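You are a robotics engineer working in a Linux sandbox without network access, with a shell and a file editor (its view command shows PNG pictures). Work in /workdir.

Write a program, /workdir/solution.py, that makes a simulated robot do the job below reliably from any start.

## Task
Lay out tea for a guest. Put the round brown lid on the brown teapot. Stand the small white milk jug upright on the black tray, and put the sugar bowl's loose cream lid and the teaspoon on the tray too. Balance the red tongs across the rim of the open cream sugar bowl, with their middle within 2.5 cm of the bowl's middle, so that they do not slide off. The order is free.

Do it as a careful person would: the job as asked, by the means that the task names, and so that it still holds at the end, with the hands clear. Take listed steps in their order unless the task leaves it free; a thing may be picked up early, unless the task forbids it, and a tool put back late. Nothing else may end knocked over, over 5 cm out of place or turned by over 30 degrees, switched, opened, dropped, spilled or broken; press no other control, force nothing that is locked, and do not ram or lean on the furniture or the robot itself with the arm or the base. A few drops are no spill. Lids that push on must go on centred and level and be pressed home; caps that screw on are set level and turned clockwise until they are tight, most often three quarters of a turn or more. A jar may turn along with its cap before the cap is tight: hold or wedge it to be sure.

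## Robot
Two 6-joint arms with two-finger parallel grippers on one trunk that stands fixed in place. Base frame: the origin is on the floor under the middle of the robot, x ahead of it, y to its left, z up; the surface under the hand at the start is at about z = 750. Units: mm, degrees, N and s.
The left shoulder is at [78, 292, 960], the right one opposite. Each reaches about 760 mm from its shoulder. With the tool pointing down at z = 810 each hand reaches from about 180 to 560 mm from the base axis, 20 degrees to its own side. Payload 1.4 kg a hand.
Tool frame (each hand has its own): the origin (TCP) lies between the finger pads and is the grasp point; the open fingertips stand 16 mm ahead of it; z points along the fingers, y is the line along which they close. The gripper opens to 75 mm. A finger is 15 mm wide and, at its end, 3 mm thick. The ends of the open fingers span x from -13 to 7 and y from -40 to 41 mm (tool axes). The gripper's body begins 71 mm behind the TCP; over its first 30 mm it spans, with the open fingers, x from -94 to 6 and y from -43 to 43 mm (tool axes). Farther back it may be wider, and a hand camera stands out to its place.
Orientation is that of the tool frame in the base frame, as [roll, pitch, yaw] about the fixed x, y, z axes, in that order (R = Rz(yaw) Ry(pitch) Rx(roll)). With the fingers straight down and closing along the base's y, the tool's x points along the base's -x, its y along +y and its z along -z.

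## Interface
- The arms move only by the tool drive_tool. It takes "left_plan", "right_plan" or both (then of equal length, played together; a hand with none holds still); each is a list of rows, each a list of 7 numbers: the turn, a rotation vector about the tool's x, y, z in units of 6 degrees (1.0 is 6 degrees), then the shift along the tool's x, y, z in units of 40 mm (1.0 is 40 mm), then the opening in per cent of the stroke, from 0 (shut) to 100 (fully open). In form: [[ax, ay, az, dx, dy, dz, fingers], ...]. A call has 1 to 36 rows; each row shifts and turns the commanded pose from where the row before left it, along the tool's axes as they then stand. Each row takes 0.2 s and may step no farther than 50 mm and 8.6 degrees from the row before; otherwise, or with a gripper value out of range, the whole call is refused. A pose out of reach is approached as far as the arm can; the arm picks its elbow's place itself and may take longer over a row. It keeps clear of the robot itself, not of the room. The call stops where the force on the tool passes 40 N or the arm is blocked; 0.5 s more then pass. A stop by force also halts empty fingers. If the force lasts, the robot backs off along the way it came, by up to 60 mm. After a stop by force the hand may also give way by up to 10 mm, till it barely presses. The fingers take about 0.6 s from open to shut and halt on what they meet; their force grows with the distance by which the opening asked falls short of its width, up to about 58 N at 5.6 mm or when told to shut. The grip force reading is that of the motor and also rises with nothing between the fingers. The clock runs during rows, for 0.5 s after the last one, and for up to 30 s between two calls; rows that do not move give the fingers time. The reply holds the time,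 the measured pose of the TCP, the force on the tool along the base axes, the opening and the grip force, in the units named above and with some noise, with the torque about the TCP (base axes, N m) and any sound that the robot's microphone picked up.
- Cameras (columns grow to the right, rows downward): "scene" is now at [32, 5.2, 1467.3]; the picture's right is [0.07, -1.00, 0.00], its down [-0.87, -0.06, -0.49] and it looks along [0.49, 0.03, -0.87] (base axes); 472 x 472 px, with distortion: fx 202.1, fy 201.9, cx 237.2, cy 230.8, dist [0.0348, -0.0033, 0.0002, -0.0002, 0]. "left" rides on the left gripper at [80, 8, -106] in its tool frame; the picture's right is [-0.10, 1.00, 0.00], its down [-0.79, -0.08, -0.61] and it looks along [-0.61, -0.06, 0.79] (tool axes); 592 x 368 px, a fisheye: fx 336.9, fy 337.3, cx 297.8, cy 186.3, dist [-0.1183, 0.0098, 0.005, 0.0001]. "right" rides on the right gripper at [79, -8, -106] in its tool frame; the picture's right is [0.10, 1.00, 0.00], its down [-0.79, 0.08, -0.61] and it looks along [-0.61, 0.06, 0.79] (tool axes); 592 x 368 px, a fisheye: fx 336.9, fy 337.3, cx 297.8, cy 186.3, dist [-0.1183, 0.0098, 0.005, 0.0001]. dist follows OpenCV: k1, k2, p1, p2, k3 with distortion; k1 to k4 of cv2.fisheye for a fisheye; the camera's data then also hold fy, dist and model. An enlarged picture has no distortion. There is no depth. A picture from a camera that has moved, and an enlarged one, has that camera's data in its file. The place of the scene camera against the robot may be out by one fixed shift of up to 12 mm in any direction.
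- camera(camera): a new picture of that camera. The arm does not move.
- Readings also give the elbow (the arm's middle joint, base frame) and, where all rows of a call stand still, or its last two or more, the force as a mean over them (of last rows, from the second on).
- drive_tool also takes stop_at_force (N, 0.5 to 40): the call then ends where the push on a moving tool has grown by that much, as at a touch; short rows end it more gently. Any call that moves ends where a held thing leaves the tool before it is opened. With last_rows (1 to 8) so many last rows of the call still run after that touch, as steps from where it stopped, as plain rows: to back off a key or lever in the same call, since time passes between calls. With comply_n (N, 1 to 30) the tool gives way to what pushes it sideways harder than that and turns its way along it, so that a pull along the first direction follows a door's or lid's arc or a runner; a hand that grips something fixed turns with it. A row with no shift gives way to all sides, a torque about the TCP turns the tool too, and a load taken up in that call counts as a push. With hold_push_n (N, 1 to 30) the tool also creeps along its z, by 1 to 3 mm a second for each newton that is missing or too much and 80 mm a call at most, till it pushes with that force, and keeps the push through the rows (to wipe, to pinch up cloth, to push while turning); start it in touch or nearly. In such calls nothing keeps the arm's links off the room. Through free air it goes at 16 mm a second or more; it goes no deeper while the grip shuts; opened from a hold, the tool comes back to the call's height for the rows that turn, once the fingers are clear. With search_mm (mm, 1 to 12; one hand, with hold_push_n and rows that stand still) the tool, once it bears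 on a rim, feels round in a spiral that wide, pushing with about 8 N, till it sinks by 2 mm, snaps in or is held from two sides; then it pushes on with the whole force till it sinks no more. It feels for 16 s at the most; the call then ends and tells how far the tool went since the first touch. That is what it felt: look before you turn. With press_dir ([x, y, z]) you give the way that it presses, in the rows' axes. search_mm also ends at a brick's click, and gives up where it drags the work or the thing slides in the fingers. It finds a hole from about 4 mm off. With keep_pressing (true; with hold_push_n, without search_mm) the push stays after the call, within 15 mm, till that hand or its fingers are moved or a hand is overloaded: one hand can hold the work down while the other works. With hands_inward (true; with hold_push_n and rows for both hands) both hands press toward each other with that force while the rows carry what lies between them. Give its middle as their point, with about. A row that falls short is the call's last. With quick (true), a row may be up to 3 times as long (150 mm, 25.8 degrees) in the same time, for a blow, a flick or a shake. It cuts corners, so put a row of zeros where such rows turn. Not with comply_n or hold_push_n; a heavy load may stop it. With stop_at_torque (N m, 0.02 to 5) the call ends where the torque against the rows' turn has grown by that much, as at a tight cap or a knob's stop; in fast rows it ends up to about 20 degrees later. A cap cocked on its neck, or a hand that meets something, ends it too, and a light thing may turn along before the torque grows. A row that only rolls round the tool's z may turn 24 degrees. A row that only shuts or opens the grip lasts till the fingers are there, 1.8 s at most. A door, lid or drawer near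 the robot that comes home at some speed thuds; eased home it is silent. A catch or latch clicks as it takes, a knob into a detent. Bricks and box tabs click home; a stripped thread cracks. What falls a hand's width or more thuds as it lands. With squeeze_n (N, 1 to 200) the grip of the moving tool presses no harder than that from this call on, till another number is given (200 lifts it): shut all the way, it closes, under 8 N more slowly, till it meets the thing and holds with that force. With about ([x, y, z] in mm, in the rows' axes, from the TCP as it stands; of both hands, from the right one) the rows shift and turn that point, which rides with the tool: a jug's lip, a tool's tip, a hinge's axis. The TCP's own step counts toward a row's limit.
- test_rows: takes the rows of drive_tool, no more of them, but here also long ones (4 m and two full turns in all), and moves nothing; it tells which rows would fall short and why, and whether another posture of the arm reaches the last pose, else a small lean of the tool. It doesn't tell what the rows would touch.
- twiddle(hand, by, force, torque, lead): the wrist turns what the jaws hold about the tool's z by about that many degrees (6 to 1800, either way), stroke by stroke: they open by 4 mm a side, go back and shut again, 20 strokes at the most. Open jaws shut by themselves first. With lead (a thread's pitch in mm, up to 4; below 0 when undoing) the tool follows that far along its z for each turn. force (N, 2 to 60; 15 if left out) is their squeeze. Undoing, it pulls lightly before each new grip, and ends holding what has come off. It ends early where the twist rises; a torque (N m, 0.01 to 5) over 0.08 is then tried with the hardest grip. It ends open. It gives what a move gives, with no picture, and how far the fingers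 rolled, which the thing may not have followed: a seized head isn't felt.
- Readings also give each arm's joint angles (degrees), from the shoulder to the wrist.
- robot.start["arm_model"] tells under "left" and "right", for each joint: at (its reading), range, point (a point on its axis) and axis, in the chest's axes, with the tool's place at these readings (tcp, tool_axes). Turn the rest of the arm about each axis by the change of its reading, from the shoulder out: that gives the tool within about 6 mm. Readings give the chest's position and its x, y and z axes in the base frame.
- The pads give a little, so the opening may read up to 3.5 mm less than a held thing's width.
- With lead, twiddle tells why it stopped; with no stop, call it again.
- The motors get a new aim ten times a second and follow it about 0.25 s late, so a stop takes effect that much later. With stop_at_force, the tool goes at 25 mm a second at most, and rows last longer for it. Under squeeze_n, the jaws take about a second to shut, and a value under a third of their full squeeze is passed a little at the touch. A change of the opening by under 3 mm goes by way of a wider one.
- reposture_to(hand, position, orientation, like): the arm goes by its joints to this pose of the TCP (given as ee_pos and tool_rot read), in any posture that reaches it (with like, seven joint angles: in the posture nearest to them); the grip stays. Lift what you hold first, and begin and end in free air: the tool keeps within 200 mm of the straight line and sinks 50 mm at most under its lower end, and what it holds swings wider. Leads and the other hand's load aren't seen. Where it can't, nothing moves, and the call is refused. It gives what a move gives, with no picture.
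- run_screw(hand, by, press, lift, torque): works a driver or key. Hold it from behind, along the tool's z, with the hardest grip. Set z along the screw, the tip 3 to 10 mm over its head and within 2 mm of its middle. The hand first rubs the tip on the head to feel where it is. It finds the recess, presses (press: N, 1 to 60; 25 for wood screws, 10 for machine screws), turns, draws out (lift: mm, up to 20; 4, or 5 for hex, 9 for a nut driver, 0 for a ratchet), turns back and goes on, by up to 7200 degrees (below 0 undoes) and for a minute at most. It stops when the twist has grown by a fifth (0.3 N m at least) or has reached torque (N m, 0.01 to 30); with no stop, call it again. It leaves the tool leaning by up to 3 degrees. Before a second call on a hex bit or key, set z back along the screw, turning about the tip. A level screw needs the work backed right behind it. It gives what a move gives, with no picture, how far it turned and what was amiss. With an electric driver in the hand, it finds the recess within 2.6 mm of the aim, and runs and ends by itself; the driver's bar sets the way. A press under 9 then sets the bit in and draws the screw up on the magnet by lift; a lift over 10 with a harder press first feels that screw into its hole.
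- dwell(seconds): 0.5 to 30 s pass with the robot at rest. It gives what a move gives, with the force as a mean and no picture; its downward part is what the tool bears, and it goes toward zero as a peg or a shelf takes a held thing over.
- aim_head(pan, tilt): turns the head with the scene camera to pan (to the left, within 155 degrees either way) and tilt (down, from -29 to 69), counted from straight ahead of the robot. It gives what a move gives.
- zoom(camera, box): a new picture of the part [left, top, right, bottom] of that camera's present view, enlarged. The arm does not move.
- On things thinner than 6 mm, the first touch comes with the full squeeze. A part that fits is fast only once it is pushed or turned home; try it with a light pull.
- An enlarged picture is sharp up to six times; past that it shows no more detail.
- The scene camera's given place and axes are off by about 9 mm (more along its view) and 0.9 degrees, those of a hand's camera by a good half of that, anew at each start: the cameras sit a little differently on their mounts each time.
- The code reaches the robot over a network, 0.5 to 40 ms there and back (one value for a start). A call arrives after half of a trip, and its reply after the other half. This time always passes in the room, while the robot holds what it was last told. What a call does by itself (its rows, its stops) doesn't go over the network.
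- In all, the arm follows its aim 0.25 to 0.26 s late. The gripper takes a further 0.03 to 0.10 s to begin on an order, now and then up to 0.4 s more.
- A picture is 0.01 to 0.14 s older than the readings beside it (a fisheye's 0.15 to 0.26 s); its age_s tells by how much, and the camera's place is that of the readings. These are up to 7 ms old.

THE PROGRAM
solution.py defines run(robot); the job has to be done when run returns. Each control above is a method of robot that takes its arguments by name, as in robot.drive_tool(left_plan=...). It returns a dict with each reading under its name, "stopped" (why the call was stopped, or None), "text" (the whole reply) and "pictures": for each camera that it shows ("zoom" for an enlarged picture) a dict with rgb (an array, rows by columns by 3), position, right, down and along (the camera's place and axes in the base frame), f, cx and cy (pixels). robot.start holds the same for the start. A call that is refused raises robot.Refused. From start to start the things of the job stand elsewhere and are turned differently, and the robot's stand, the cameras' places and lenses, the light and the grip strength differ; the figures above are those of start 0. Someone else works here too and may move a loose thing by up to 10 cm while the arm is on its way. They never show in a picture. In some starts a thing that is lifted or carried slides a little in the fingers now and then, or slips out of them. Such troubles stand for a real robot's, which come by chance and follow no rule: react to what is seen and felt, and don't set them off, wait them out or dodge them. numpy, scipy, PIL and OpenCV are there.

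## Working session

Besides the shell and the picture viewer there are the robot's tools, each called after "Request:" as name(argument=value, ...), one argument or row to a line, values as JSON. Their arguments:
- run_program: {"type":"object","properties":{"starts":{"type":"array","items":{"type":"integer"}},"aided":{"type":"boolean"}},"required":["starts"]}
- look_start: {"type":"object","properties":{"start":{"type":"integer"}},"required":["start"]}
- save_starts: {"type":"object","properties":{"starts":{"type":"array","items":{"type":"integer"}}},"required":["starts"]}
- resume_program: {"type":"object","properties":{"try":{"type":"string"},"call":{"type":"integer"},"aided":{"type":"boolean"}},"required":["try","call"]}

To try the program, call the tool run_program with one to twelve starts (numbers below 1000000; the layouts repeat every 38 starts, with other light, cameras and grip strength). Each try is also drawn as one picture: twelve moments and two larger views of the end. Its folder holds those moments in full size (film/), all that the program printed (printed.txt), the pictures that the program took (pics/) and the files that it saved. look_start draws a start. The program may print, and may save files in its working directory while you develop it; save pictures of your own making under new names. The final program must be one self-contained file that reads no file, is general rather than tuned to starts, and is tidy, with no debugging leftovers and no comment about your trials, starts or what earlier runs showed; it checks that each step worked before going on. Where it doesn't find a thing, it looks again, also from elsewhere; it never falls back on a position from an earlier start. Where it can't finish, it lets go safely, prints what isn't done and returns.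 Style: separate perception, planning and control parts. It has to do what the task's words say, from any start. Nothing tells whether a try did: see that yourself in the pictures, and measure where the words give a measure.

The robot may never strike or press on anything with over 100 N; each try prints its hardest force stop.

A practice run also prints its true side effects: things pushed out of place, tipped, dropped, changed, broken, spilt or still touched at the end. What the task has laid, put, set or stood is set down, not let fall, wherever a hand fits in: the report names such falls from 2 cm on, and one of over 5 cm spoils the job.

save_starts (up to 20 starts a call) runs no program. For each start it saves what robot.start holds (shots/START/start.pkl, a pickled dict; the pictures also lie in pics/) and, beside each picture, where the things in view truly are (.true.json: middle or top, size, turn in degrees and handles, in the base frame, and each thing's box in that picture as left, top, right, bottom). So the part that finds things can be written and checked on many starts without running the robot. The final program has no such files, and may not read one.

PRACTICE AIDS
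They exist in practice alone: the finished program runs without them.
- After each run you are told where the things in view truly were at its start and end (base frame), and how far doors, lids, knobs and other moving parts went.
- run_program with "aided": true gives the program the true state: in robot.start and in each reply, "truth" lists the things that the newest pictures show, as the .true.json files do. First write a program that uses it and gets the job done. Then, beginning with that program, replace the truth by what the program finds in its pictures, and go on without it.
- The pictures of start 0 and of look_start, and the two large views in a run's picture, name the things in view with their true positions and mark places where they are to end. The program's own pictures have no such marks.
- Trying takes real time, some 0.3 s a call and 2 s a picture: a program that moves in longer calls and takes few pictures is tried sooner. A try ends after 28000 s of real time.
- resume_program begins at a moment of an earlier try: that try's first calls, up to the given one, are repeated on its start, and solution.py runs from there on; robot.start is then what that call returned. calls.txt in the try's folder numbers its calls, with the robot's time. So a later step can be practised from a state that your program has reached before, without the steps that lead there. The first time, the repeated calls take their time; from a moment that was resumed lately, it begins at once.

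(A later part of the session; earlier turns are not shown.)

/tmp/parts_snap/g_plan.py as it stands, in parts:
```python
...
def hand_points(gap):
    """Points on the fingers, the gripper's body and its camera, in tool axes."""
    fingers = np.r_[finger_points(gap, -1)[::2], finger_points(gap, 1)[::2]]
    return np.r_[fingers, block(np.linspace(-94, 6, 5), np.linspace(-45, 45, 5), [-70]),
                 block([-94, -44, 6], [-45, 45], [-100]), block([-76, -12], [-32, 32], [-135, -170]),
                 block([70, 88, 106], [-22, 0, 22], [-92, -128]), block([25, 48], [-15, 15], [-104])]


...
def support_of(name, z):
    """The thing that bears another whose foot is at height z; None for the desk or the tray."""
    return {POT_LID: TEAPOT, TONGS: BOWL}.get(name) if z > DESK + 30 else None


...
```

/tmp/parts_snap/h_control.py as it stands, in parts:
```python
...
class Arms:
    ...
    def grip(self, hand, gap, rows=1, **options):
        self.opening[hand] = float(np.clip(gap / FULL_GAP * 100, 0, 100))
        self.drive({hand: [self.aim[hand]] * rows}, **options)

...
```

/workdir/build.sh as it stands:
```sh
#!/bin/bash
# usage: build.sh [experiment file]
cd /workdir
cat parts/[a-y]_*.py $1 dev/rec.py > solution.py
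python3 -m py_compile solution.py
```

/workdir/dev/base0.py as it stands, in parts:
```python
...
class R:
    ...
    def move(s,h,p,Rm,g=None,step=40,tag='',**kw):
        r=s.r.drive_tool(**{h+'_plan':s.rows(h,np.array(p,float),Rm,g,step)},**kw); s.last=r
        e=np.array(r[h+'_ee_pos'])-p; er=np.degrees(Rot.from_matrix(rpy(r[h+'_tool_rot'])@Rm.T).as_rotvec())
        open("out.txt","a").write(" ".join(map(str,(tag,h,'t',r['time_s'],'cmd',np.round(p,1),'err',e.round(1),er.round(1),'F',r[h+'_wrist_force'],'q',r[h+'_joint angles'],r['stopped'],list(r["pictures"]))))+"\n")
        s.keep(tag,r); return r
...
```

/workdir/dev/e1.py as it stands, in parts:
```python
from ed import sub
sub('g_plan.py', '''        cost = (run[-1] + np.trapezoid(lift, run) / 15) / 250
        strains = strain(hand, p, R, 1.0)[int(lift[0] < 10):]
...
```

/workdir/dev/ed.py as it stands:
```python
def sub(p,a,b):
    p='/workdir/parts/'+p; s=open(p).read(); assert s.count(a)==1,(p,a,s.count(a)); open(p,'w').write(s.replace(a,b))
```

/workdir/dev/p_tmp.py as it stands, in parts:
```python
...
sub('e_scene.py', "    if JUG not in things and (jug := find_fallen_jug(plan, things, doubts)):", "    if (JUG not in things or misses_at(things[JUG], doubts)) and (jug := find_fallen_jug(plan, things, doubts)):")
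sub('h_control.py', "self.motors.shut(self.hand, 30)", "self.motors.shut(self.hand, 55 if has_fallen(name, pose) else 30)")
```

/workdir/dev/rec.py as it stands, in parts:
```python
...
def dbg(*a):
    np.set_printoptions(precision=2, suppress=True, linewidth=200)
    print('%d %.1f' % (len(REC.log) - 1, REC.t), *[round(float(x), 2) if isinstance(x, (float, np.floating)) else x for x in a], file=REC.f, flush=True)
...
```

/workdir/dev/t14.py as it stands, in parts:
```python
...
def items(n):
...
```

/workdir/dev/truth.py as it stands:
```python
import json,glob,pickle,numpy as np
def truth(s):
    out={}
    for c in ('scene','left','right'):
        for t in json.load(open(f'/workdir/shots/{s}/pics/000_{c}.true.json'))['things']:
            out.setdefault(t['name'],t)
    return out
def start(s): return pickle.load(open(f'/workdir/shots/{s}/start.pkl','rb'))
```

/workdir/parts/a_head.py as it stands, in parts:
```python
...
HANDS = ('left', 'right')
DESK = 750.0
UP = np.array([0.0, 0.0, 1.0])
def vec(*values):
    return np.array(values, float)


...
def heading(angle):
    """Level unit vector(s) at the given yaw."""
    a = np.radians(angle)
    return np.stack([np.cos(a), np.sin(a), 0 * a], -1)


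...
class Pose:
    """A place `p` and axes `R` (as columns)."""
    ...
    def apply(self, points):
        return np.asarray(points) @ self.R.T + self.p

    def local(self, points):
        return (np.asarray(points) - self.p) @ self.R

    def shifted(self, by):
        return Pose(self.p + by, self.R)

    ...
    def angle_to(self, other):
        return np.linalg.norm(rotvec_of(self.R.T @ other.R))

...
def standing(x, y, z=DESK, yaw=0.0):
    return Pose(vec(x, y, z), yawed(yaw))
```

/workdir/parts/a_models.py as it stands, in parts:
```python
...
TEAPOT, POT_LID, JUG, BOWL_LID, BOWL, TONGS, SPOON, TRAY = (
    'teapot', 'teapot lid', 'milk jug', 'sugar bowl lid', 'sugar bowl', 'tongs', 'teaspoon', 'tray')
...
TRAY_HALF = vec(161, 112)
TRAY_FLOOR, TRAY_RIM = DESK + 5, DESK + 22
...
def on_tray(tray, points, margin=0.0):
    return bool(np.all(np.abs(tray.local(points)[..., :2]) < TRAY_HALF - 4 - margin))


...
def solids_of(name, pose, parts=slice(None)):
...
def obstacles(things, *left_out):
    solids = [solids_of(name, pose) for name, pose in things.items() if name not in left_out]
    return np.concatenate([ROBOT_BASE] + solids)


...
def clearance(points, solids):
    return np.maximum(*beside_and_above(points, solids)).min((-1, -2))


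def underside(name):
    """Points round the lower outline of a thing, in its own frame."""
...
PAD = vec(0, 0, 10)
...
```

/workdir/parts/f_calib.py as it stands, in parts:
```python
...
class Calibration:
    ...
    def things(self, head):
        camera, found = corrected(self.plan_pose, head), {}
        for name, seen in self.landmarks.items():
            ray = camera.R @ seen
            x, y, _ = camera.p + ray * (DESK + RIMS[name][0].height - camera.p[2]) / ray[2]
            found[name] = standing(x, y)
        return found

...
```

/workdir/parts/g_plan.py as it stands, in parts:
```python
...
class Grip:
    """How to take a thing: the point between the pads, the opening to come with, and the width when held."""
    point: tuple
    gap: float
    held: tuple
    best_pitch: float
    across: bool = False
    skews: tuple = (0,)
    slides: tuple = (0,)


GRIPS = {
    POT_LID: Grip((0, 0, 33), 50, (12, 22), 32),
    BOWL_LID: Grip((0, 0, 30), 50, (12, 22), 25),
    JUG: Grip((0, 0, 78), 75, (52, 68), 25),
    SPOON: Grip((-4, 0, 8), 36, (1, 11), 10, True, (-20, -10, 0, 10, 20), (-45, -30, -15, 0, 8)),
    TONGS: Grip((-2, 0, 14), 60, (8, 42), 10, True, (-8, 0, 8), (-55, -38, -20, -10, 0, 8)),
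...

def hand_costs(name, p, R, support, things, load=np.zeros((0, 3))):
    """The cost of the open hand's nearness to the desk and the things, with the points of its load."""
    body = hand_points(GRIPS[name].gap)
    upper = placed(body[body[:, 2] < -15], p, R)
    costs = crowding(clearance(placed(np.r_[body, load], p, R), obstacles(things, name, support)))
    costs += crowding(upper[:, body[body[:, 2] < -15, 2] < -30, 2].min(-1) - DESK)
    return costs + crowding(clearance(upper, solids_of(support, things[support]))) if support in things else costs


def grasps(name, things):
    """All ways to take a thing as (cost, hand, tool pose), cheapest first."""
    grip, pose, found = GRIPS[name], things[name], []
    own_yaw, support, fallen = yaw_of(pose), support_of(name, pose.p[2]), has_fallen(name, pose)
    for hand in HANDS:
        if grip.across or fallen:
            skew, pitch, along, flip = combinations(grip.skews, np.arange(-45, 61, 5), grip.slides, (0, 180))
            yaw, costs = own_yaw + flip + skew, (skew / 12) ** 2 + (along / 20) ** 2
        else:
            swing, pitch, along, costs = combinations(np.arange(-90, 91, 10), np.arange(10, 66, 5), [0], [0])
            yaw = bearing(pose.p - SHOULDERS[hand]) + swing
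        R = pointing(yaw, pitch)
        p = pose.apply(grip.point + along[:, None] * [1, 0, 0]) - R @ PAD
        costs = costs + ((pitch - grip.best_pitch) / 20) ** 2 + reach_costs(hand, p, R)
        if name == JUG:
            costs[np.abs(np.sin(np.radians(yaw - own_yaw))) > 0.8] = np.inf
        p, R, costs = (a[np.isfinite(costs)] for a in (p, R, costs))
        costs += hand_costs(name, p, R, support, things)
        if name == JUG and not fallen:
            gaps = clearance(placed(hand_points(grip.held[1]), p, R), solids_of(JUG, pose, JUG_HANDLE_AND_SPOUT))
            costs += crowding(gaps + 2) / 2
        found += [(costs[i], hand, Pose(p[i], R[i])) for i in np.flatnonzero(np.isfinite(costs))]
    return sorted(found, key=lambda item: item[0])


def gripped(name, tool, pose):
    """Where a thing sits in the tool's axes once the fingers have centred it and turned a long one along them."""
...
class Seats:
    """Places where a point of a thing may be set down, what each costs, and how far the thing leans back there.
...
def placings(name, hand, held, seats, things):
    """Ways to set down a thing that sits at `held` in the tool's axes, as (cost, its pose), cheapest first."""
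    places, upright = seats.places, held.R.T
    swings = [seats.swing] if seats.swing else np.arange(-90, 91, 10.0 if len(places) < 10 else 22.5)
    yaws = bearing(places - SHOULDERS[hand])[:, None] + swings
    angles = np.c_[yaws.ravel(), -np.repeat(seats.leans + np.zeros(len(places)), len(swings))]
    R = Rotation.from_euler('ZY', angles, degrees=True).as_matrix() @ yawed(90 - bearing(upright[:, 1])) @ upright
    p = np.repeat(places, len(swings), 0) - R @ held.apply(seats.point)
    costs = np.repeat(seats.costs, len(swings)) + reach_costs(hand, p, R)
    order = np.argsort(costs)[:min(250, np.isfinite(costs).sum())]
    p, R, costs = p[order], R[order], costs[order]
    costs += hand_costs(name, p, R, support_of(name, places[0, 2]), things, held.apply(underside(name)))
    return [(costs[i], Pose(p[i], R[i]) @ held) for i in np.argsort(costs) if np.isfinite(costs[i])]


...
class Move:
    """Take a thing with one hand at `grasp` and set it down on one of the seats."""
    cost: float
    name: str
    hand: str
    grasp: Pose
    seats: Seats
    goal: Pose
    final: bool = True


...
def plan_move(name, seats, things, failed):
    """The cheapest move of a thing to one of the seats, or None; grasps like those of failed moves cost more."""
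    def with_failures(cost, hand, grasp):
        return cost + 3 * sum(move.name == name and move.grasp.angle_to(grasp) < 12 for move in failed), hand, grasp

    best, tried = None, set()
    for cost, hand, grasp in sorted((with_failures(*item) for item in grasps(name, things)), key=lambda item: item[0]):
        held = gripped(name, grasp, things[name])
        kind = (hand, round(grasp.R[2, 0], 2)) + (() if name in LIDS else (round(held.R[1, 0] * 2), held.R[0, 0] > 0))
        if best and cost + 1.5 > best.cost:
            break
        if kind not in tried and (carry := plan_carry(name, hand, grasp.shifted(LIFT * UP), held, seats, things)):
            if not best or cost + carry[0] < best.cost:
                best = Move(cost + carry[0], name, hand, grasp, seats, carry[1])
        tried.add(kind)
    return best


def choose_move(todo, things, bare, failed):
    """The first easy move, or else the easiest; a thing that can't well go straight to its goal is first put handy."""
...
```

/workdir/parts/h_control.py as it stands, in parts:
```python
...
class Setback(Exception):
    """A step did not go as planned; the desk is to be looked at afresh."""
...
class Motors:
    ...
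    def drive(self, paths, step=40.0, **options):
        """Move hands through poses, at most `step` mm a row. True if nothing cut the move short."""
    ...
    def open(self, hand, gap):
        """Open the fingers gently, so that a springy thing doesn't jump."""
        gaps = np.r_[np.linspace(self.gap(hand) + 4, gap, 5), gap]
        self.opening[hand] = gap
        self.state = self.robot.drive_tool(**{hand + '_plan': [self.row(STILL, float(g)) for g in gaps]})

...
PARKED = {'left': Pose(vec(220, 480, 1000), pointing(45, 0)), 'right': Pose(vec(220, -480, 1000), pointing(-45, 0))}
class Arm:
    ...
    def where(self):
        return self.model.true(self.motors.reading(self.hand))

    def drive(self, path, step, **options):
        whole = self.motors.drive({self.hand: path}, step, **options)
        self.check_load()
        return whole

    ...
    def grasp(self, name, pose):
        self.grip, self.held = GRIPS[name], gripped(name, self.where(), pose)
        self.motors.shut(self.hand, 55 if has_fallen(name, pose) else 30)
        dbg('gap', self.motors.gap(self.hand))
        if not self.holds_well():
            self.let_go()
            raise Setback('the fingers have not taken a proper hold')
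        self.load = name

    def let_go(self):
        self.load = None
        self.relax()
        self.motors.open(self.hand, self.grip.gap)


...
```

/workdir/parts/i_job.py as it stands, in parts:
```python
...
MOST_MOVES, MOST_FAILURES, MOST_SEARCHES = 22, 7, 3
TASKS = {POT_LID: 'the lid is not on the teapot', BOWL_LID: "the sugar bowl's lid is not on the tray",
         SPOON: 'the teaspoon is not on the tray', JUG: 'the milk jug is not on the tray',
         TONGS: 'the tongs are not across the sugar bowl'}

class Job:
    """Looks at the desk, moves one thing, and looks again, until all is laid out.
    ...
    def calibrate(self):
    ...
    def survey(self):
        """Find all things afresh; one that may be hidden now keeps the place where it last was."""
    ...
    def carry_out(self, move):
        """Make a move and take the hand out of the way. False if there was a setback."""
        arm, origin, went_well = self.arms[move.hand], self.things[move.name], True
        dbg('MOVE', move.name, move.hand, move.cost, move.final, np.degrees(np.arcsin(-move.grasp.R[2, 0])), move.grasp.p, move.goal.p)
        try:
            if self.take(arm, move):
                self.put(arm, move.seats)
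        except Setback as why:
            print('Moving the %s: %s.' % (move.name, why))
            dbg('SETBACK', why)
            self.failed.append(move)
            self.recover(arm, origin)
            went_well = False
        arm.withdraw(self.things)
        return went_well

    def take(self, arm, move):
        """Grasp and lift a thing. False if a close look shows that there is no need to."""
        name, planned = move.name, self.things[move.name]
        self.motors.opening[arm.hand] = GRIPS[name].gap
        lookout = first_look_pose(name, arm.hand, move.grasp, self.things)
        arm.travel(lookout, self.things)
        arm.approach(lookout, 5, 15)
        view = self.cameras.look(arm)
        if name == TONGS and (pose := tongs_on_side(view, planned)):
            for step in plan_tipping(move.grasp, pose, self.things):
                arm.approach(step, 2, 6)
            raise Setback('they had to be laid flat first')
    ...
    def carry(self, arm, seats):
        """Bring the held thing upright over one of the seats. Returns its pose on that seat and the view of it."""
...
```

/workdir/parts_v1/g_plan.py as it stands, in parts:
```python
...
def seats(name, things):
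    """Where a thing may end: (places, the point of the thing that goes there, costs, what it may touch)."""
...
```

View /workdir/v/a.png

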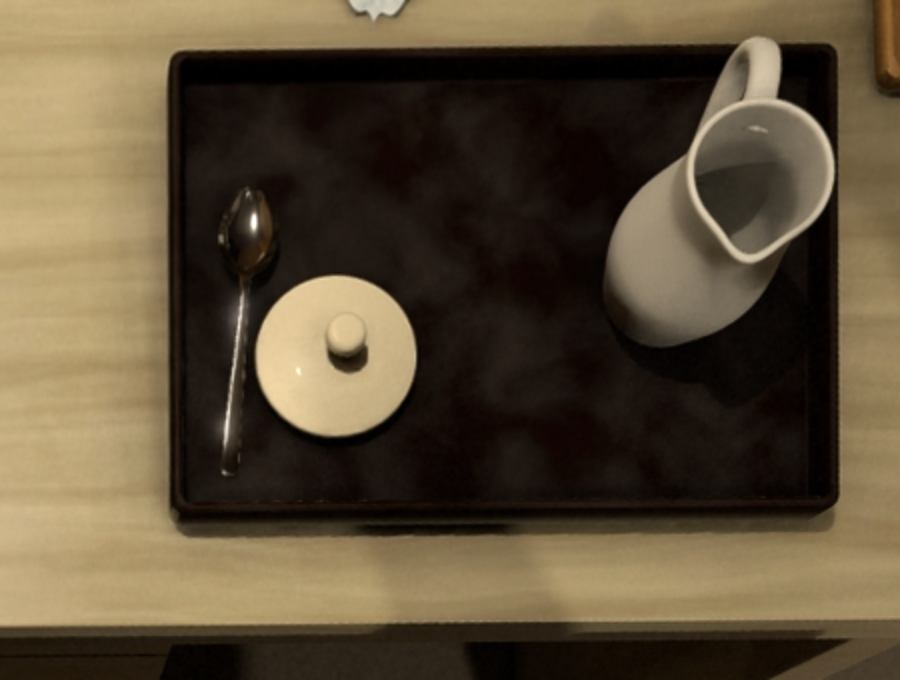

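```bash
cd /workdir/dev; cat > t111.py <<'EOF'
from lib import *
rng=np.random.default_rng(0)
tray=standing(410,-240,DESK,90); lid=standing(376,-160,TRAY_FLOOR)
base={TRAY:tray,BOWL_LID:lid,BOWL:standing(357,185),JUG:standing(572,-1)}
S=[]
while len(S)<150:
    p=tray.apply(vec(rng.uniform(0,160),rng.uniform(-70,70),5)); pose=standing(*p,rng.normal(0,25)+180*rng.integers(2))
    u=pose.apply(underside(SPOON))
    if on_tray(tray,u,2) and clearance(u,solids_of(BOWL_LID,lid))>-3: S.append(pose)
g0=GRIPS[SPOON]
for gap,slides in ((36,g0.slides),(24,g0.slides),(18,g0.slides),(18,(-55,-45,-30,-15,0,8,16)),(14,(-55,-45,-30,-15,0,8,16))):
    GRIPS[SPOON]=replace(g0,gap=gap,slides=slides)
    a=[len(grasps(SPOON,{**base,SPOON:s}))==0 for s in S]
    b=[len(grasps(SPOON,{**{n:p for n,p in base.items() if n!=BOWL_LID},SPOON:s}))==0 for s in S]
    print(gap,slides,'blocked',np.mean(a).round(2),'without lid',np.mean(b).round(2))
EOF
time python3 t111.py; grep -h "lost their hold" /workdir/runs/0[345]*/printed.txt | sort | uniq -c; ls -d /workdir/runs/0[345]* | wc -l
```

```text
36 (-45, -30, -15, 0, 8) blocked 0.12 without lid 0.05
24 (-45, -30, -15, 0, 8) blocked 0.07 without lid 0.03
18 (-45, -30, -15, 0, 8) blocked 0.05 without lid 0.0
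18 (-55, -45, -30, -15, 0, 8, 16) blocked 0.01 without lid 0.0
14 (-55, -45, -30, -15, 0, 8, 16) blocked 0.01 without lid 0.0
      7 Moving the milk jug: the fingers have lost their hold.
      3 Moving the sugar bowl lid: the fingers have lost their hold.
      3 Moving the teapot lid: the fingers have lost their hold.
      7 Moving the teaspoon: the fingers have lost their hold.
182
real	0m46.704s
user	0m37.635s
sys	0m8.224s
```

```bash
cd /workdir/dev; cat > t112.py <<'EOF'
from lib import *
rng=np.random.default_rng(1)
which=sys.argv[1:]
def base():
    return {TRAY:standing(400,-260,DESK,90),TEAPOT:standing(rng.uniform(530,660),rng.uniform(320,440),DESK,rng.uniform(0,360)),BOWL:standing(rng.uniform(280,430),rng.uniform(100,280))}
def sample_near(name,other,n):
    out=[]
    while len(out)<n:
        th=base()
        if other==JUG: th[JUG]=standing(rng.uniform(500,620),rng.uniform(-100,40),DESK,rng.uniform(0,360))
        if other==SPOON: th[SPOON]=standing(rng.uniform(280,420),rng.uniform(-40,80),DESK,rng.uniform(0,360))
        p=th[other].p+rng.uniform(0,260)*heading(rng.uniform(0,360)); pose=standing(*p,rng.uniform(0,360))
        u=pose.apply(underside(name)); 
        if other==TRAY:
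            if on_tray(th[TRAY],u,2): pose=pose.shifted(5*UP); u=u+5*UP
            elif on_tray(th[TRAY],pose.p): continue
        c=clearance(u,obstacles(th))
        if 0<c<20 and 250<p[0]<640 and -350<p[1]<480: out.append({**th,name:pose})
    return out
V={POT_LID:[dict(gap=50),dict(gap=34)],BOWL_LID:[dict(gap=50),dict(gap=34)],TONGS:[dict(gap=60),dict(gap=48,slides=(-70,-55,-38,-20,-10,0,8))],
   SPOON:[dict(gap=36),dict(gap=20,slides=(-55,-45,-30,-15,0,8,16))],JUG:[dict(gap=75)]}
for name,other in [(POT_LID,TEAPOT),(BOWL_LID,BOWL),(BOWL_LID,JUG),(BOWL_LID,TRAY),(TONGS,BOWL),(TONGS,TEAPOT),(SPOON,BOWL),(SPOON,TRAY),(SPOON,JUG),(JUG,BOWL),(JUG,TRAY)][int(which[0])::2]:
    S=sample_near(name,other,40); g0=GRIPS[name]; res=[]
    for v in V[name]:
        GRIPS[name]=replace(g0,**v); res.append(np.mean([len(grasps(name,s))==0 for s in S]).round(2))
    GRIPS[name]=g0; print(name,'beside',other,res,flush=True)
EOF
(python3 t112.py 0 & python3 t112.py 1; wait)
```

```text
teapot lid beside teapot [np.float64(0.0), np.float64(0.0)]
sugar bowl lid beside sugar bowl [np.float64(0.0), np.float64(0.0)]
sugar bowl lid beside milk jug [np.float64(0.0), np.float64(0.0)]
sugar bowl lid beside tray [np.float64(0.0), np.float64(0.0)]
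tongs beside teapot [np.float64(0.18), np.float64(0.1)]
tongs beside sugar bowl [np.float64(0.02), np.float64(0.0)]
teaspoon beside tray [np.float64(0.02), np.float64(0.0)]
milk jug beside sugar bowl [np.float64(0.0)]
teaspoon beside sugar bowl [np.float64(0.1), np.float64(0.0)]
teaspoon beside milk jug [np.float64(0.32), np.float64(0.15)]
milk jug beside tray [np.float64(0.0)]
```

```bash
cd /workdir/dev; sed -i 's/^for gap,slides in .*/for gap,slides in ((20,g0.slides),(20,(-55,-45,-30,-15,0,8)),(20,(-45,-30,-15,0,8,16)),(18,(-55,-45,-30,-15,0,8)),(18,(-45,-30,-15,0,8,16)),(16,g0.slides),(16,(-55,-45,-30,-15,0,8))):/' t111.py; cat >> t111.py <<'EOF'
    th={TRAY:standing(410,-220,DESK,90),BOWL_LID:standing(376,-140,TRAY_FLOOR),JUG:standing(412,-302,TRAY_FLOOR,-9),SPOON:standing(390,-93,TRAY_FLOOR,-5)}
    g=grasps(SPOON,th); print('     1040:',len(g),[(round(c,1),h,th[SPOON].local(p.apply(PAD)).round()) for c,h,p in g[:2]])
EOF
python3 t111.py
```

```text
20 (-45, -30, -15, 0, 8) blocked 0.07 without lid 0.01
     1040: 77 [(np.float64(13.9), 'right', array([-49.,  -0.,   8.])), (np.float64(14.0), 'left', array([-49.,  -0.,   8.]))]
20 (-55, -45, -30, -15, 0, 8) blocked 0.04 without lid 0.01
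     1040: 163 [(np.float64(13.9), 'right', array([-49.,  -0.,   8.])), (np.float64(14.0), 'left', array([-49.,  -0.,   8.]))]
20 (-45, -30, -15, 0, 8, 16) blocked 0.04 without lid 0.0
     1040: 77 [(np.float64(13.9), 'right', array([-49.,  -0.,   8.])), (np.float64(14.0), 'left', array([-49.,  -0.,   8.]))]
18 (-55, -45, -30, -15, 0, 8) blocked 0.02 without lid 0.0
     1040: 183 [(np.float64(13.9), 'right', array([-49.,  -0.,   8.])), (np.float64(14.0), 'left', array([-49.,  -0.,   8.]))]
18 (-45, -30, -15, 0, 8, 16) blocked 0.03 without lid 0.0
     1040: 87 [(np.float64(13.9), 'right', array([-49.,  -0.,   8.])), (np.float64(14.0), 'left', array([-49.,  -0.,   8.]))]
16 (-45, -30, -15, 0, 8) blocked 0.04 without lid 0.0
     1040: 90 [(np.float64(13.9), 'right', array([-49.,  -0.,   8.])), (np.float64(13.9), 'right', array([-49.,  -0.,   8.]))]
16 (-55, -45, -30, -15, 0, 8) blocked 0.01 without lid 0.0
     1040: 186 [(np.float64(13.9), 'right', array([-49.,  -0.,   8.])), (np.float64(13.9), 'right', array([-49.,  -0.,   8.]))]
```

```bash
cd /workdir/dev; python3 - <<'EOF'
from ed import sub
sub('g_plan.py', '''    """How to take a thing: the point between the pads, the opening to come with, and the width when held."""
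''', '''    """How to take a thing: the point between the pads, the opening to come with, and the width when held.

    The `tight` openings leave less room for error; they are for a thing that lies hard by something else.
    """
''')
sub('g_plan.py', '''    slides: tuple = (0,)

''', '''    slides: tuple = (0,)
    tight: tuple = ()

''')
sub('g_plan.py', "(-45, -30, -15, 0, 8)),", "(-55, -45, -30, -15, 0, 8), (18,)),")
sub('g_plan.py', "def hand_costs(name, p, R, support, things, load=np.zeros((0, 3))):", "def hand_costs(name, gap, p, R, support, things, load=np.zeros((0, 3))):")
sub('g_plan.py', "    body = hand_points(GRIPS[name].gap)\n    upper", "    body = hand_points(gap)\n    upper")
sub('g_plan.py', '''(cost, hand, tool pose), cheapest first."""
    grip, pose''', '''(cost, hand, tool pose, opening), cheapest first."""
    grip, pose''')
sub('g_plan.py', '''        costs += hand_costs(name, p, R, support, things)
''', '')
sub('g_plan.py', '''        found += [(costs[i], hand, Pose(p[i], R[i])) for i in np.flatnonzero(np.isfinite(costs))]
''', '''        for gap in (grip.gap, *grip.tight):
            total = costs + hand_costs(name, gap, p, R, support, things) + 6 * (gap in grip.tight)
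            found += [(total[i], hand, Pose(p[i], R[i]), gap) for i in np.flatnonzero(np.isfinite(total))]
''')
sub('g_plan.py', '''    costs += hand_costs(name, p, R, support_of(name, places[0, 2]), things, held.apply(underside(name)))
''', '''    support = support_of(name, places[0, 2])
    costs += hand_costs(name, GRIPS[name].gap, p, R, support, things, held.apply(underside(name)))
''')
sub('g_plan.py', '''    """Take a thing with one hand at `grasp` and set it down on one of the seats."""''', '''    """Take a thing with one hand, opened to `gap`, at `grasp` and set it down on one of the seats."""''')
sub('g_plan.py', '''    grasp: Pose
    seats''', '''    grasp: Pose
    gap: float
    seats''')
sub('g_plan.py', '''    def with_failures(cost, hand, grasp):
        return cost + 3 * sum(move.name == name and move.grasp.angle_to(grasp) < 12 for move in failed), hand, grasp

    best, tried = None, set()
    for cost, hand, grasp in sorted((with_failures(*item) for item in grasps(name, things)), key=lambda item: item[0]):
''', '''    def failures(grasp):
        return sum(move.name == name and move.grasp.angle_to(grasp) < 12 for move in failed)

    ways = [(cost + 3 * failures(grasp), hand, grasp, gap) for cost, hand, grasp, gap in grasps(name, things)]
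    best, tried = None, set()
    for cost, hand, grasp, gap in sorted(ways, key=lambda way: way[0]):
''')
sub('g_plan.py', "Move(cost + carry[0], name, hand, grasp, seats, carry[1])", "Move(cost + carry[0], name, hand, grasp, gap, seats, carry[1])")
sub('h_control.py', '''        self.grip, self.held = GRIPS[name], gripped(name, self.where(), pose)
''', '''        self.grip, self.held = GRIPS[name], gripped(name, self.where(), pose)
        came_with = self.motors.opening[self.hand]
''')
sub('h_control.py', '''            self.let_go()
            raise Setback('the fingers have not''', '''            self.let_go(came_with)
            raise Setback('the fingers have not''')
sub('h_control.py', "    def let_go(self):", "    def let_go(self, gap=None):")
sub('h_control.py', "self.motors.open(self.hand, self.grip.gap)", "self.motors.open(self.hand, gap or self.grip.gap)")
sub('i_job.py', "self.motors.opening[arm.hand] = GRIPS[name].gap", "self.motors.opening[arm.hand] = move.gap")
sub('i_job.py', "move.cost, move.final, np.degrees", "move.cost, move.final, move.gap, np.degrees")
sub('i_job.py', '''TASKS = {POT_LID: 'the lid is not on the teapot', BOWL_LID: "the sugar bowl's lid is not on the tray",
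         SPOON: 'the teaspoon is not on the tray', JUG: 'the milk jug is not on the tray',
         TONGS: 'the tongs are not across the sugar bowl'}''', '''TASKS = {POT_LID: 'putting the lid on the teapot', BOWL_LID: "putting the sugar bowl's lid on the tray",
         SPOON: 'putting the teaspoon on the tray', JUG: 'standing the milk jug on the tray',
         TONGS: 'laying the tongs across the sugar bowl'}''')
EOF
cd /workdir; diff -r parts_bak_5 parts; ./build.sh; awk 'length>120' parts/* | grep -v dbg; ls dev/x*.py dev/exp* 2>/dev/null | tr '\n' ' '
```

```text
diff -r parts_bak_5/g_plan.py parts/g_plan.py
13c13,16
<     """How to take a thing: the point between the pads, the opening to come with, and the width when held."""
---
>     """How to take a thing: the point between the pads, the opening to come with, and the width when held.
> 
>     The `tight` openings leave less room for error; they are for a thing that lies hard by something else.
>     """
20a24
>     tight: tuple = ()
27c31
<     SPOON: Grip((-4, 0, 8), 36, (1, 11), 10, True, (-20, -10, 0, 10, 20), (-45, -30, -15, 0, 8)),
---
>     SPOON: Grip((-4, 0, 8), 36, (1, 11), 10, True, (-20, -10, 0, 10, 20), (-55, -45, -30, -15, 0, 8), (18,)),
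63c67
< def hand_costs(name, p, R, support, things, load=np.zeros((0, 3))):
---
> def hand_costs(name, gap, p, R, support, things, load=np.zeros((0, 3))):
65c69
<     body = hand_points(GRIPS[name].gap)
---
>     body = hand_points(gap)
73c77
<     """All ways to take a thing as (cost, hand, tool pose), cheapest first."""
---
>     """All ways to take a thing as (cost, hand, tool pose, opening), cheapest first."""
89d92
<         costs += hand_costs(name, p, R, support, things)
93c96,98
<         found += [(costs[i], hand, Pose(p[i], R[i])) for i in np.flatnonzero(np.isfinite(costs))]
---
>         for gap in (grip.gap, *grip.tight):
>             total = costs + hand_costs(name, gap, p, R, support, things) + 6 * (gap in grip.tight)
>             found += [(total[i], hand, Pose(p[i], R[i]), gap) for i in np.flatnonzero(np.isfinite(total))]
166c171,172
<     costs += hand_costs(name, p, R, support_of(name, places[0, 2]), things, held.apply(underside(name)))
---
>     support = support_of(name, places[0, 2])
>     costs += hand_costs(name, GRIPS[name].gap, p, R, support, things, held.apply(underside(name)))
203c209
<     """Take a thing with one hand at `grasp` and set it down on one of the seats."""
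---
>     """Take a thing with one hand, opened to `gap`, at `grasp` and set it down on one of the seats."""
207a214
>     gap: float
228,229c235,236
<     def with_failures(cost, hand, grasp):
<         return cost + 3 * sum(move.name == name and move.grasp.angle_to(grasp) < 12 for move in failed), hand, grasp
---
>     def failures(grasp):
>         return sum(move.name == name and move.grasp.angle_to(grasp) < 12 for move in failed)
230a238
>     ways = [(cost + 3 * failures(grasp), hand, grasp, gap) for cost, hand, grasp, gap in grasps(name, things)]
232c240
<     for cost, hand, grasp in sorted((with_failures(*item) for item in grasps(name, things)), key=lambda item: item[0]):
---
>     for cost, hand, grasp, gap in sorted(ways, key=lambda way: way[0]):
239c247
<                 best = Move(cost + carry[0], name, hand, grasp, seats, carry[1])
---
>                 best = Move(cost + carry[0], name, hand, grasp, gap, seats, carry[1])
diff -r parts_bak_5/h_control.py parts/h_control.py
203a204
>         came_with = self.motors.opening[self.hand]
207c208
<             self.let_go()
---
>             self.let_go(came_with)
211c212
<     def let_go(self):
---
>     def let_go(self, gap=None):
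214c215
<         self.motors.open(self.hand, self.grip.gap)
---
>         self.motors.open(self.hand, gap or self.grip.gap)
diff -r parts_bak_5/i_job.py parts/i_job.py
15,17c15,17
< TASKS = {POT_LID: 'the lid is not on the teapot', BOWL_LID: "the sugar bowl's lid is not on the tray",
<          SPOON: 'the teaspoon is not on the tray', JUG: 'the milk jug is not on the tray',
<          TONGS: 'the tongs are not across the sugar bowl'}
---
> TASKS = {POT_LID: 'putting the lid on the teapot', BOWL_LID: "putting the sugar bowl's lid on the tray",
>          SPOON: 'putting the teaspoon on the tray', JUG: 'standing the milk jug on the tray',
>          TONGS: 'laying the tongs across the sugar bowl'}
147c147
<         dbg('MOVE', move.name, move.hand, move.cost, move.final, np.degrees(np.arcsin(-move.grasp.R[2, 0])), move.grasp.p, move.goal.p)
---
>         dbg('MOVE', move.name, move.hand, move.cost, move.final, move.gap, np.degrees(np.arcsin(-move.grasp.R[2, 0])), move.grasp.p, move.goal.p)
163c163
<         self.motors.opening[arm.hand] = GRIPS[name].gap
---
>         self.motors.opening[arm.hand] = move.gap
```

```bash
cd /workdir; cat > dev/x_cramp.py <<'EOF'


def _work(self):
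    self.motors.drive({hand: [PARKED[hand]] for hand in HANDS})
    self.robot.aim_head(pan=8, tilt=56)
    self.calibrate()
    self.survey()
    rng = np.random.default_rng(int(abs(self.things[JUG].p[0]) * 100))
    tray = self.things[TRAY]
    axes = [(s * tray.R[:, i], TRAY_HALF[i]) for i in (0, 1) for s in (1, -1)]
    out, half = max(axes, key=lambda a: a[0][1])
    side = np.cross(UP, out)
    g0 = GRIPS[SPOON]
    GRIPS[SPOON] = replace(g0, gap=12, tight=())
    d = rng.uniform(24, 32); along = rng.uniform(-15, 15)
    place = tray.p + (half - d) * out + along * side + 5 * UP
    for k in range(8):
        move = plan_move(SPOON, Seats(np.array([place - 2 * k * out + j * 0.01 * side for j in range(3)]), np.zeros(3)), self.things, [])
        if move: break
    dbg('stage spoon', d, k, move and move.goal.p)
    move.gap = 36
    GRIPS[SPOON] = replace(g0, gap=14, tight=())
    self.carry_out(move)
    GRIPS[SPOON] = g0
    self.survey()
    spoon = self.things[SPOON]
    x = rng.uniform(-35, 0)
    for k in range(10):
        place = spoon.apply(vec(x, 0, 0)) - (49 + 2 * k) * out; place[2] = TRAY_FLOOR
        move = plan_move(BOWL_LID, Seats(place[None], np.zeros(1)), self.things, [])
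        if move: break
    dbg('stage lid', x, k, move and move.goal.p)
    if move: self.carry_out(move)
    self.settled.discard(SPOON)
    self.survey()
    dbg('STAGED', tray.local(self.things[SPOON].p), self.things[SPOON].local(self.things[BOWL_LID].p), sorted({g for *_, g in grasps(SPOON, self.things)}))
    for _ in range(5):
        if SPOON in self.settled or SPOON not in self.things: break
        move = choose_move([SPOON], self.things, self.bare, self.failed)
        if move is None:
            print('no move'); break
        print('gap', move.gap, 'cost', round(move.cost, 1))
        self.carry_out(move)
        self.survey()
Job.work = _work
EOF
./build.sh dev/x_cramp.py
```

```text
(no output)
```

Request:
run_program(
  starts=[1040,1030,1033,1036,1041,1046],
)

```text
start 1040: the program ran to its end; ended at 139 s after 138 calls; force stops 0; side effects: none; picture: runs/058_start1040/film.png
truly, at the start (base frame, mm): teapot lid middle [617.0, 255.0, 770.0], turned -20.0 degrees; teapot middle [633.0, 432.0, 797.0], turned 86.0 degrees; milk jug middle [572.0, -1.0, 800.0], turned -7.0 degrees; tea tray top [410.0, -220.0, 755.0], turned -90.0 degrees; sugar bowl lid middle [520.0, 143.0, 768.0], turned -76.0 degrees; teaspoon middle [369.0, -4.0, 757.0], turned -18.0 degrees; tongs middle [389.0, 379.0, 765.0], turned -90.0 degrees; sugar bowl middle [357.0, 185.0, 782.0], turned -68.0 degrees; leather tray middle [410.0, -220.0, 761.0], turned -90.0 degrees; top desk drawer middle [459.0, 130.0, 613.0], slid to 0.0 (shut 0.0, open 360.0)
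truly, at the end (base frame, mm): teapot lid middle [617.0, 255.0, 770.0], turned -20.0 degrees; teapot middle [633.0, 432.0, 797.0], turned 86.0 degrees; milk jug middle [572.0, -1.0, 800.0], turned -7.0 degrees; tea tray top [410.0, -220.0, 755.0], turned -90.0 degrees; sugar bowl lid middle [520.0, 143.0, 768.0], turned -76.0 degrees; teaspoon middle [394.0, -141.0, 762.0], turned -31.0 degrees; tongs middle [389.0, 379.0, 765.0], turned -90.0 degrees; sugar bowl middle [357.0, 185.0, 782.0], turned -68.0 degrees; leather tray middle [410.0, -220.0, 761.0], turned -90.0 degrees; tea bag middle [547.0, -460.0, 760.0]
truly, parts that move: top desk drawer slides from 0 (shut) to 360 (open) mm: 0 at the start, 0 to 0 on the way, 0 at the end; kettle lid turns from 0 (shut) to 80 (open) degrees: 0 at the start, 0 to 0 on the way, 0 at the end; kettle switch turns from 0 (shut) to 14 (open) degrees: 0 at the start, 0 to 0 on the way, 0 at the end; kettle lid button slides from 0 (shut) to 3 (open) mm: -0 at the start, -0 to -0 on the way, -0 at the end; desk light switch rocker turns from -7 (shut) to 7 (open) degrees: 7 at the start, 7 to 7 on the way, 7 at the end; middle desk drawer slides from 0 (shut) to 360 (open) mm: 0 at the start, 0 to 0 on the way, 0 at the end
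Moving the teaspoon: the hand camera does not find the teaspoon.
gap 36 cost 2.5
Not done: putting the lid on the teapot; putting the sugar bowl's lid on the tray; standing the milk jug on the tray; laying the tongs across the sugar bowl.

start 1030: the program ran to its end; ended at 165 s after 169 calls; force stops 0; side effects: none; picture: runs/058_start1030/film.png
truly, at the start (base frame, mm): teapot lid middle [543.0, 207.0, 770.0], turned -59.0 degrees; teapot middle [583.0, 436.0, 797.0], turned -60.0 degrees; milk jug middle [558.0, -10.0, 800.0], turned 0.0 degrees; tea tray top [377.0, -231.0, 755.0], turned -92.0 degrees; sugar bowl lid middle [579.0, 92.0, 768.0], turned -21.0 degrees; teaspoon middle [397.0, 38.0, 757.0], turned 168.0 degrees; tongs middle [384.0, 453.0, 765.0], turned -90.0 degrees; sugar bowl middle [327.0, 227.0, 782.0], turned -96.0 degrees; leather tray middle [377.0, -231.0, 761.0], turned -92.0 degrees; top desk drawer middle [459.0, 130.0, 613.0], slid to 0.0 (shut 0.0, open 360.0)
truly, at the end (base frame, mm): teapot lid middle [543.0, 207.0, 770.0], turned -59.0 degrees; teapot middle [583.0, 436.0, 797.0], turned -60.0 degrees; milk jug middle [558.0, -10.0, 800.0], turned 0.0 degrees; tea tray top [377.0, -231.0, 755.0], turned -92.0 degrees; sugar bowl lid middle [404.0, -144.0, 773.0], turned -41.0 degrees; teaspoon middle [396.0, -98.0, 762.0], turned -180.0 degrees; tongs middle [384.0, 453.0, 765.0], turned -90.0 degrees; sugar bowl middle [327.0, 227.0, 782.0], turned -96.0 degrees; leather tray middle [377.0, -231.0, 761.0], turned -92.0 degrees; tea bag middle [547.0, -460.0, 760.0]
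truly, parts that move: top desk drawer slides from 0 (shut) to 360 (open) mm: 0 at the start, 0 to 0 on the way, 0 at the end; kettle lid turns from 0 (shut) to 80 (open) degrees: 0 at the start, 0 to 0 on the way, 0 at the end; kettle switch turns from 0 (shut) to 14 (open) degrees: 0 at the start, 0 to 0 on the way, 0 at the end; desk light switch rocker turns from -7 (shut) to 7 (open) degrees: 7 at the start, 7 to 7 on the way, 7 at the end; kettle lid button slides from 0 (shut) to 3 (open) mm: -0 at the start, -0 to -0 on the way, -0 at the end; middle desk drawer slides from 0 (shut) to 360 (open) mm: 0 at the start, 0 to 0 on the way, 0 at the end
no move
Not done: putting the lid on the teapot; putting the teaspoon on the tray; standing the milk jug on the tray; laying the tongs across the sugar bowl.

start 1033: the program ran to its end; ended at 161 s after 167 calls; force stops 0; side effects: none; picture: runs/058_start1033/film.png
truly, at the start (base frame, mm): teapot lid middle [502.0, 160.0, 770.0], turned -60.0 degrees; teapot middle [590.0, 328.0, 797.0], turned -176.0 degrees; milk jug middle [586.0, -112.0, 800.0], turned 93.0 degrees; tea tray top [350.0, -253.0, 755.0], turned -82.0 degrees; sugar bowl lid middle [623.0, 120.0, 768.0], turned 124.0 degrees; teaspoon middle [314.0, -35.0, 757.0], turned -2.0 degrees; tongs middle [343.0, 251.0, 765.0], turned -90.0 degrees; sugar bowl middle [292.0, 64.0, 782.0], turned 113.0 degrees; leather tray middle [350.0, -253.0, 761.0], turned -82.0 degrees; top desk drawer middle [459.0, 30.0, 613.0], slid to 0.0 (shut 0.0, open 360.0)
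truly, at the end (base frame, mm): teapot lid middle [502.0, 160.0, 770.0], turned -60.0 degrees; teapot middle [590.0, 328.0, 797.0], turned -176.0 degrees; milk jug middle [586.0, -112.0, 800.0], turned 93.0 degrees; tea tray top [350.0, -253.0, 755.0], turned -82.0 degrees; sugar bowl lid middle [314.0, -167.0, 773.0], turned 79.0 degrees; teaspoon middle [321.0, -124.0, 762.0], turned 5.0 degrees; tongs middle [343.0, 251.0, 765.0], turned -90.0 degrees; sugar bowl middle [292.0, 64.0, 782.0], turned 113.0 degrees; leather tray middle [350.0, -253.0, 761.0], turned -82.0 degrees; tea bag middle [547.0, -560.0, 760.0]
truly, parts that move: top desk drawer slides from 0 (shut) to 360 (open) mm: 0 at the start, 0 to 0 on the way, 0 at the end; kettle lid button slides from 0 (shut) to 3 (open) mm: -0 at the start, -0 to -0 on the way, -0 at the end; kettle lid turns from 0 (shut) to 80 (open) degrees: 0 at the start, 0 to 0 on the way, 0 at the end; kettle switch turns from 0 (shut) to 14 (open) degrees: 0 at the start, 0 to 0 on the way, 0 at the end; desk light switch rocker turns from -7 (shut) to 7 (open) degrees: 7 at the start, 7 to 7 on the way, 7 at the end; middle desk drawer slides from 0 (shut) to 360 (open) mm: 0 at the start, 0 to 0 on the way, 0 at the end
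no move
Not done: putting the lid on the teapot; putting the teaspoon on the tray; standing the milk jug on the tray; laying the tongs across the sugar bowl.

start 1036: the program ran to its end; ended at 168 s after 164 calls; force stops 0; side effects: none; picture: runs/058_start1036/film.png
truly, at the start (base frame, mm): teapot lid middle [576.0, 179.0, 770.0], turned 115.0 degrees; teapot middle [577.0, 350.0, 797.0], turned 0.0 degrees; milk jug middle [538.0, -68.0, 800.0], turned 94.0 degrees; tea tray top [332.0, -256.0, 755.0], turned 97.0 degrees; sugar bowl lid middle [535.0, 68.0, 768.0], turned -79.0 degrees; teaspoon middle [404.0, 21.0, 757.0], turned 93.0 degrees; tongs middle [379.0, 464.0, 765.0], turned -90.0 degrees; sugar bowl middle [312.0, 206.0, 782.0], turned 9.0 degrees; leather tray middle [332.0, -256.0, 761.0], turned 97.0 degrees; top desk drawer middle [409.0, 80.0, 613.0], slid to 0.0 (shut 0.0, open 360.0); stoneware cup middle [719.0, 187.0, 785.0], turned 111.0 degrees; stoneware cup middle [719.0, 275.0, 785.0], turned 44.0 degrees
truly, at the end (base frame, mm): teapot lid middle [576.0, 179.0, 770.0], turned 115.0 degrees; teapot middle [577.0, 350.0, 797.0], turned 0.0 degrees; milk jug middle [538.0, -68.0, 800.0], turned 94.0 degrees; tea tray top [332.0, -256.0, 755.0], turned 97.0 degrees; sugar bowl lid middle [535.0, 68.0, 768.0], turned -79.0 degrees; teaspoon middle [326.0, -234.0, 762.0], turned 16.0 degrees; tongs middle [379.0, 464.0, 765.0], turned -90.0 degrees; sugar bowl middle [312.0, 206.0, 782.0], turned 9.0 degrees; leather tray middle [332.0, -256.0, 761.0], turned 97.0 degrees; tea bag middle [497.0, -510.0, 760.0]; tea bag middle [560.0, -508.0, 760.0]; bamboo dish middle [560.0, -508.0, 757.0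], turned -89.0 degrees; mobile phone middle [563.0, 579.0, 755.0], turned -84.0 degrees
truly, parts that move: top desk drawer slides from 0 (shut) to 360 (open) mm: 0 at the start, 0 to 0 on the way, 0 at the end; kettle lid turns from 0 (shut) to 80 (open) degrees: 0 at the start, 0 to 0 on the way, 0 at the end; kettle lid button slides from 0 (shut) to 3 (open) mm: -0 at the start, -0 to -0 on the way, -0 at the end; kettle switch turns from 0 (shut) to 14 (open) degrees: 0 at the start, 0 to 0 on the way, 0 at the end; desk light switch rocker turns from -7 (shut) to 7 (open) degrees: 7 at the start, 7 to 7 on the way, 7 at the end; middle desk drawer slides from 0 (shut) to 360 (open) mm: 0 at the start, 0 to 0 on the way, 0 at the end
Moving the teaspoon: the fingers have lost their hold.
gap 36 cost 2.3
Not done: putting the lid on the teapot; putting the sugar bowl's lid on the tray; standing the milk jug on the tray; laying the tongs across the sugar bowl.

start 1041: the program ran to its end; ended at 166 s after 166 calls; force stops 0; side effects: none; picture: runs/058_start1041/film.png
truly, at the start (base frame, mm): teapot lid middle [665.0, 198.0, 770.0], turned -1.0 degrees; teapot middle [582.0, 364.0, 797.0], turned 24.0 degrees; milk jug middle [676.0, 44.0, 800.0], turned -58.0 degrees; tea tray top [404.0, -222.0, 755.0], turned -92.0 degrees; sugar bowl lid middle [548.0, 103.0, 768.0], turned -5.0 degrees; teaspoon middle [372.0, -6.0, 757.0], turned 9.0 degrees; tongs middle [411.0, 440.0, 765.0], turned -90.0 degrees; sugar bowl middle [355.0, 156.0, 782.0], turned -51.0 degrees; leather tray middle [404.0, -222.0, 761.0], turned -92.0 degrees
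truly, at the end (base frame, mm): teapot lid middle [665.0, 198.0, 770.0], turned -1.0 degrees; teapot middle [639.0, 355.0, 797.0], turned 26.0 degrees; milk jug middle [676.0, 44.0, 800.0], turned -58.0 degrees; tea tray top [404.0, -222.0, 755.0], turned -92.0 degrees; sugar bowl lid middle [380.0, -130.0, 773.0], turned -27.0 degrees; teaspoon middle [396.0, -87.0, 762.0], turned -9.0 degrees; tongs middle [411.0, 440.0, 765.0], turned -90.0 degrees; sugar bowl middle [355.0, 156.0, 782.0], turned -51.0 degrees; leather tray middle [404.0, -222.0, 761.0], turned -92.0 degrees; tea bag middle [597.0, -510.0, 760.0]
truly, parts that move: top desk drawer slides from 0 (shut) to 360 (open) mm: 0 at the start, 0 to 0 on the way, 0 at the end; kettle lid turns from 0 (shut) to 80 (open) degrees: 0 at the start, 0 to 0 on the way, 0 at the end; kettle switch turns from 0 (shut) to 14 (open) degrees: 0 at the start, 0 to 0 on the way, 0 at the end; desk light switch rocker turns from -7 (shut) to 7 (open) degrees: 7 at the start, 7 to 7 on the way, 7 at the end; kettle lid button slides from 0 (shut) to 3 (open) mm: -0 at the start, -0 to -0 on the way, -0 at the end; middle desk drawer slides from 0 (shut) to 360 (open) mm: 0 at the start, 0 to 0 on the way, 0 at the end
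no move
Not done: putting the lid on the teapot; putting the teaspoon on the tray; standing the milk jug on the tray; laying the tongs across the sugar bowl.

start 1046: the program ran to its end; ended at 190 s after 195 calls; force stops 0; side effects: none; picture: runs/058_start1046/film.png
truly, at the start (base frame, mm): teapot lid middle [572.0, 275.0, 770.0], turned 55.0 degrees; teapot middle [627.0, 400.0, 797.0], turned 0.0 degrees; milk jug middle [600.0, -13.0, 800.0], turned -5.0 degrees; tea tray top [410.0, -220.0, 755.0], turned -90.0 degrees; sugar bowl lid middle [550.0, 96.0, 768.0], turned 165.0 degrees; teaspoon middle [302.0, 26.0, 757.0], turned 20.0 degrees; tongs middle [402.0, 530.0, 765.0], turned -90.0 degrees; sugar bowl middle [379.0, 210.0, 782.0], turned -52.0 degrees; leather tray middle [410.0, -220.0, 761.0], turned -90.0 degrees; top desk drawer middle [459.0, 130.0, 613.0], slid to 0.0 (shut 0.0, open 360.0)
truly, at the end (base frame, mm): teapot lid middle [572.0, 275.0, 770.0], turned 55.0 degrees; teapot middle [627.0, 400.0, 797.0], turned 0.0 degrees; milk jug middle [600.0, -13.0, 800.0], turned -5.0 degrees; tea tray top [410.0, -220.0, 755.0], turned -90.0 degrees; sugar bowl lid middle [497.0, 123.0, 768.0], turned 168.0 degrees; teaspoon middle [410.0, -201.0, 762.0], turned 17.0 degrees; tongs middle [402.0, 530.0, 765.0], turned -90.0 degrees; sugar bowl middle [379.0, 210.0, 782.0], turned -52.0 degrees; leather tray middle [410.0, -220.0, 761.0], turned -90.0 degrees; tea bag middle [547.0, -460.0, 760.0]
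truly, parts that move: top desk drawer slides from 0 (shut) to 360 (open) mm: 0 at the start, 0 to 0 on the way, 0 at the end; kettle lid turns from 0 (shut) to 80 (open) degrees: 0 at the start, 0 to 0 on the way, 0 at the end; kettle switch turns from 0 (shut) to 14 (open) degrees: 0 at the start, 0 to 0 on the way, 0 at the end; kettle lid button slides from 0 (shut) to 3 (open) mm: -0 at the start, -0 to -0 on the way, -0 at the end; desk light switch rocker turns from -7 (shut) to 7 (open) degrees: 7 at the start, 7 to 7 on the way, 7 at the end; middle desk drawer slides from 0 (shut) to 360 (open) mm: 0 at the start, 0 to 0 on the way, 0 at the end
Moving the sugar bowl lid: the hand camera does not find the sugar bowl lid.
gap 18 cost 14.3
Not done: putting the lid on the teapot; putting the sugar bowl's lid on the tray; standing the milk jug on the tray; laying the tongs across the sugar bowl.
```

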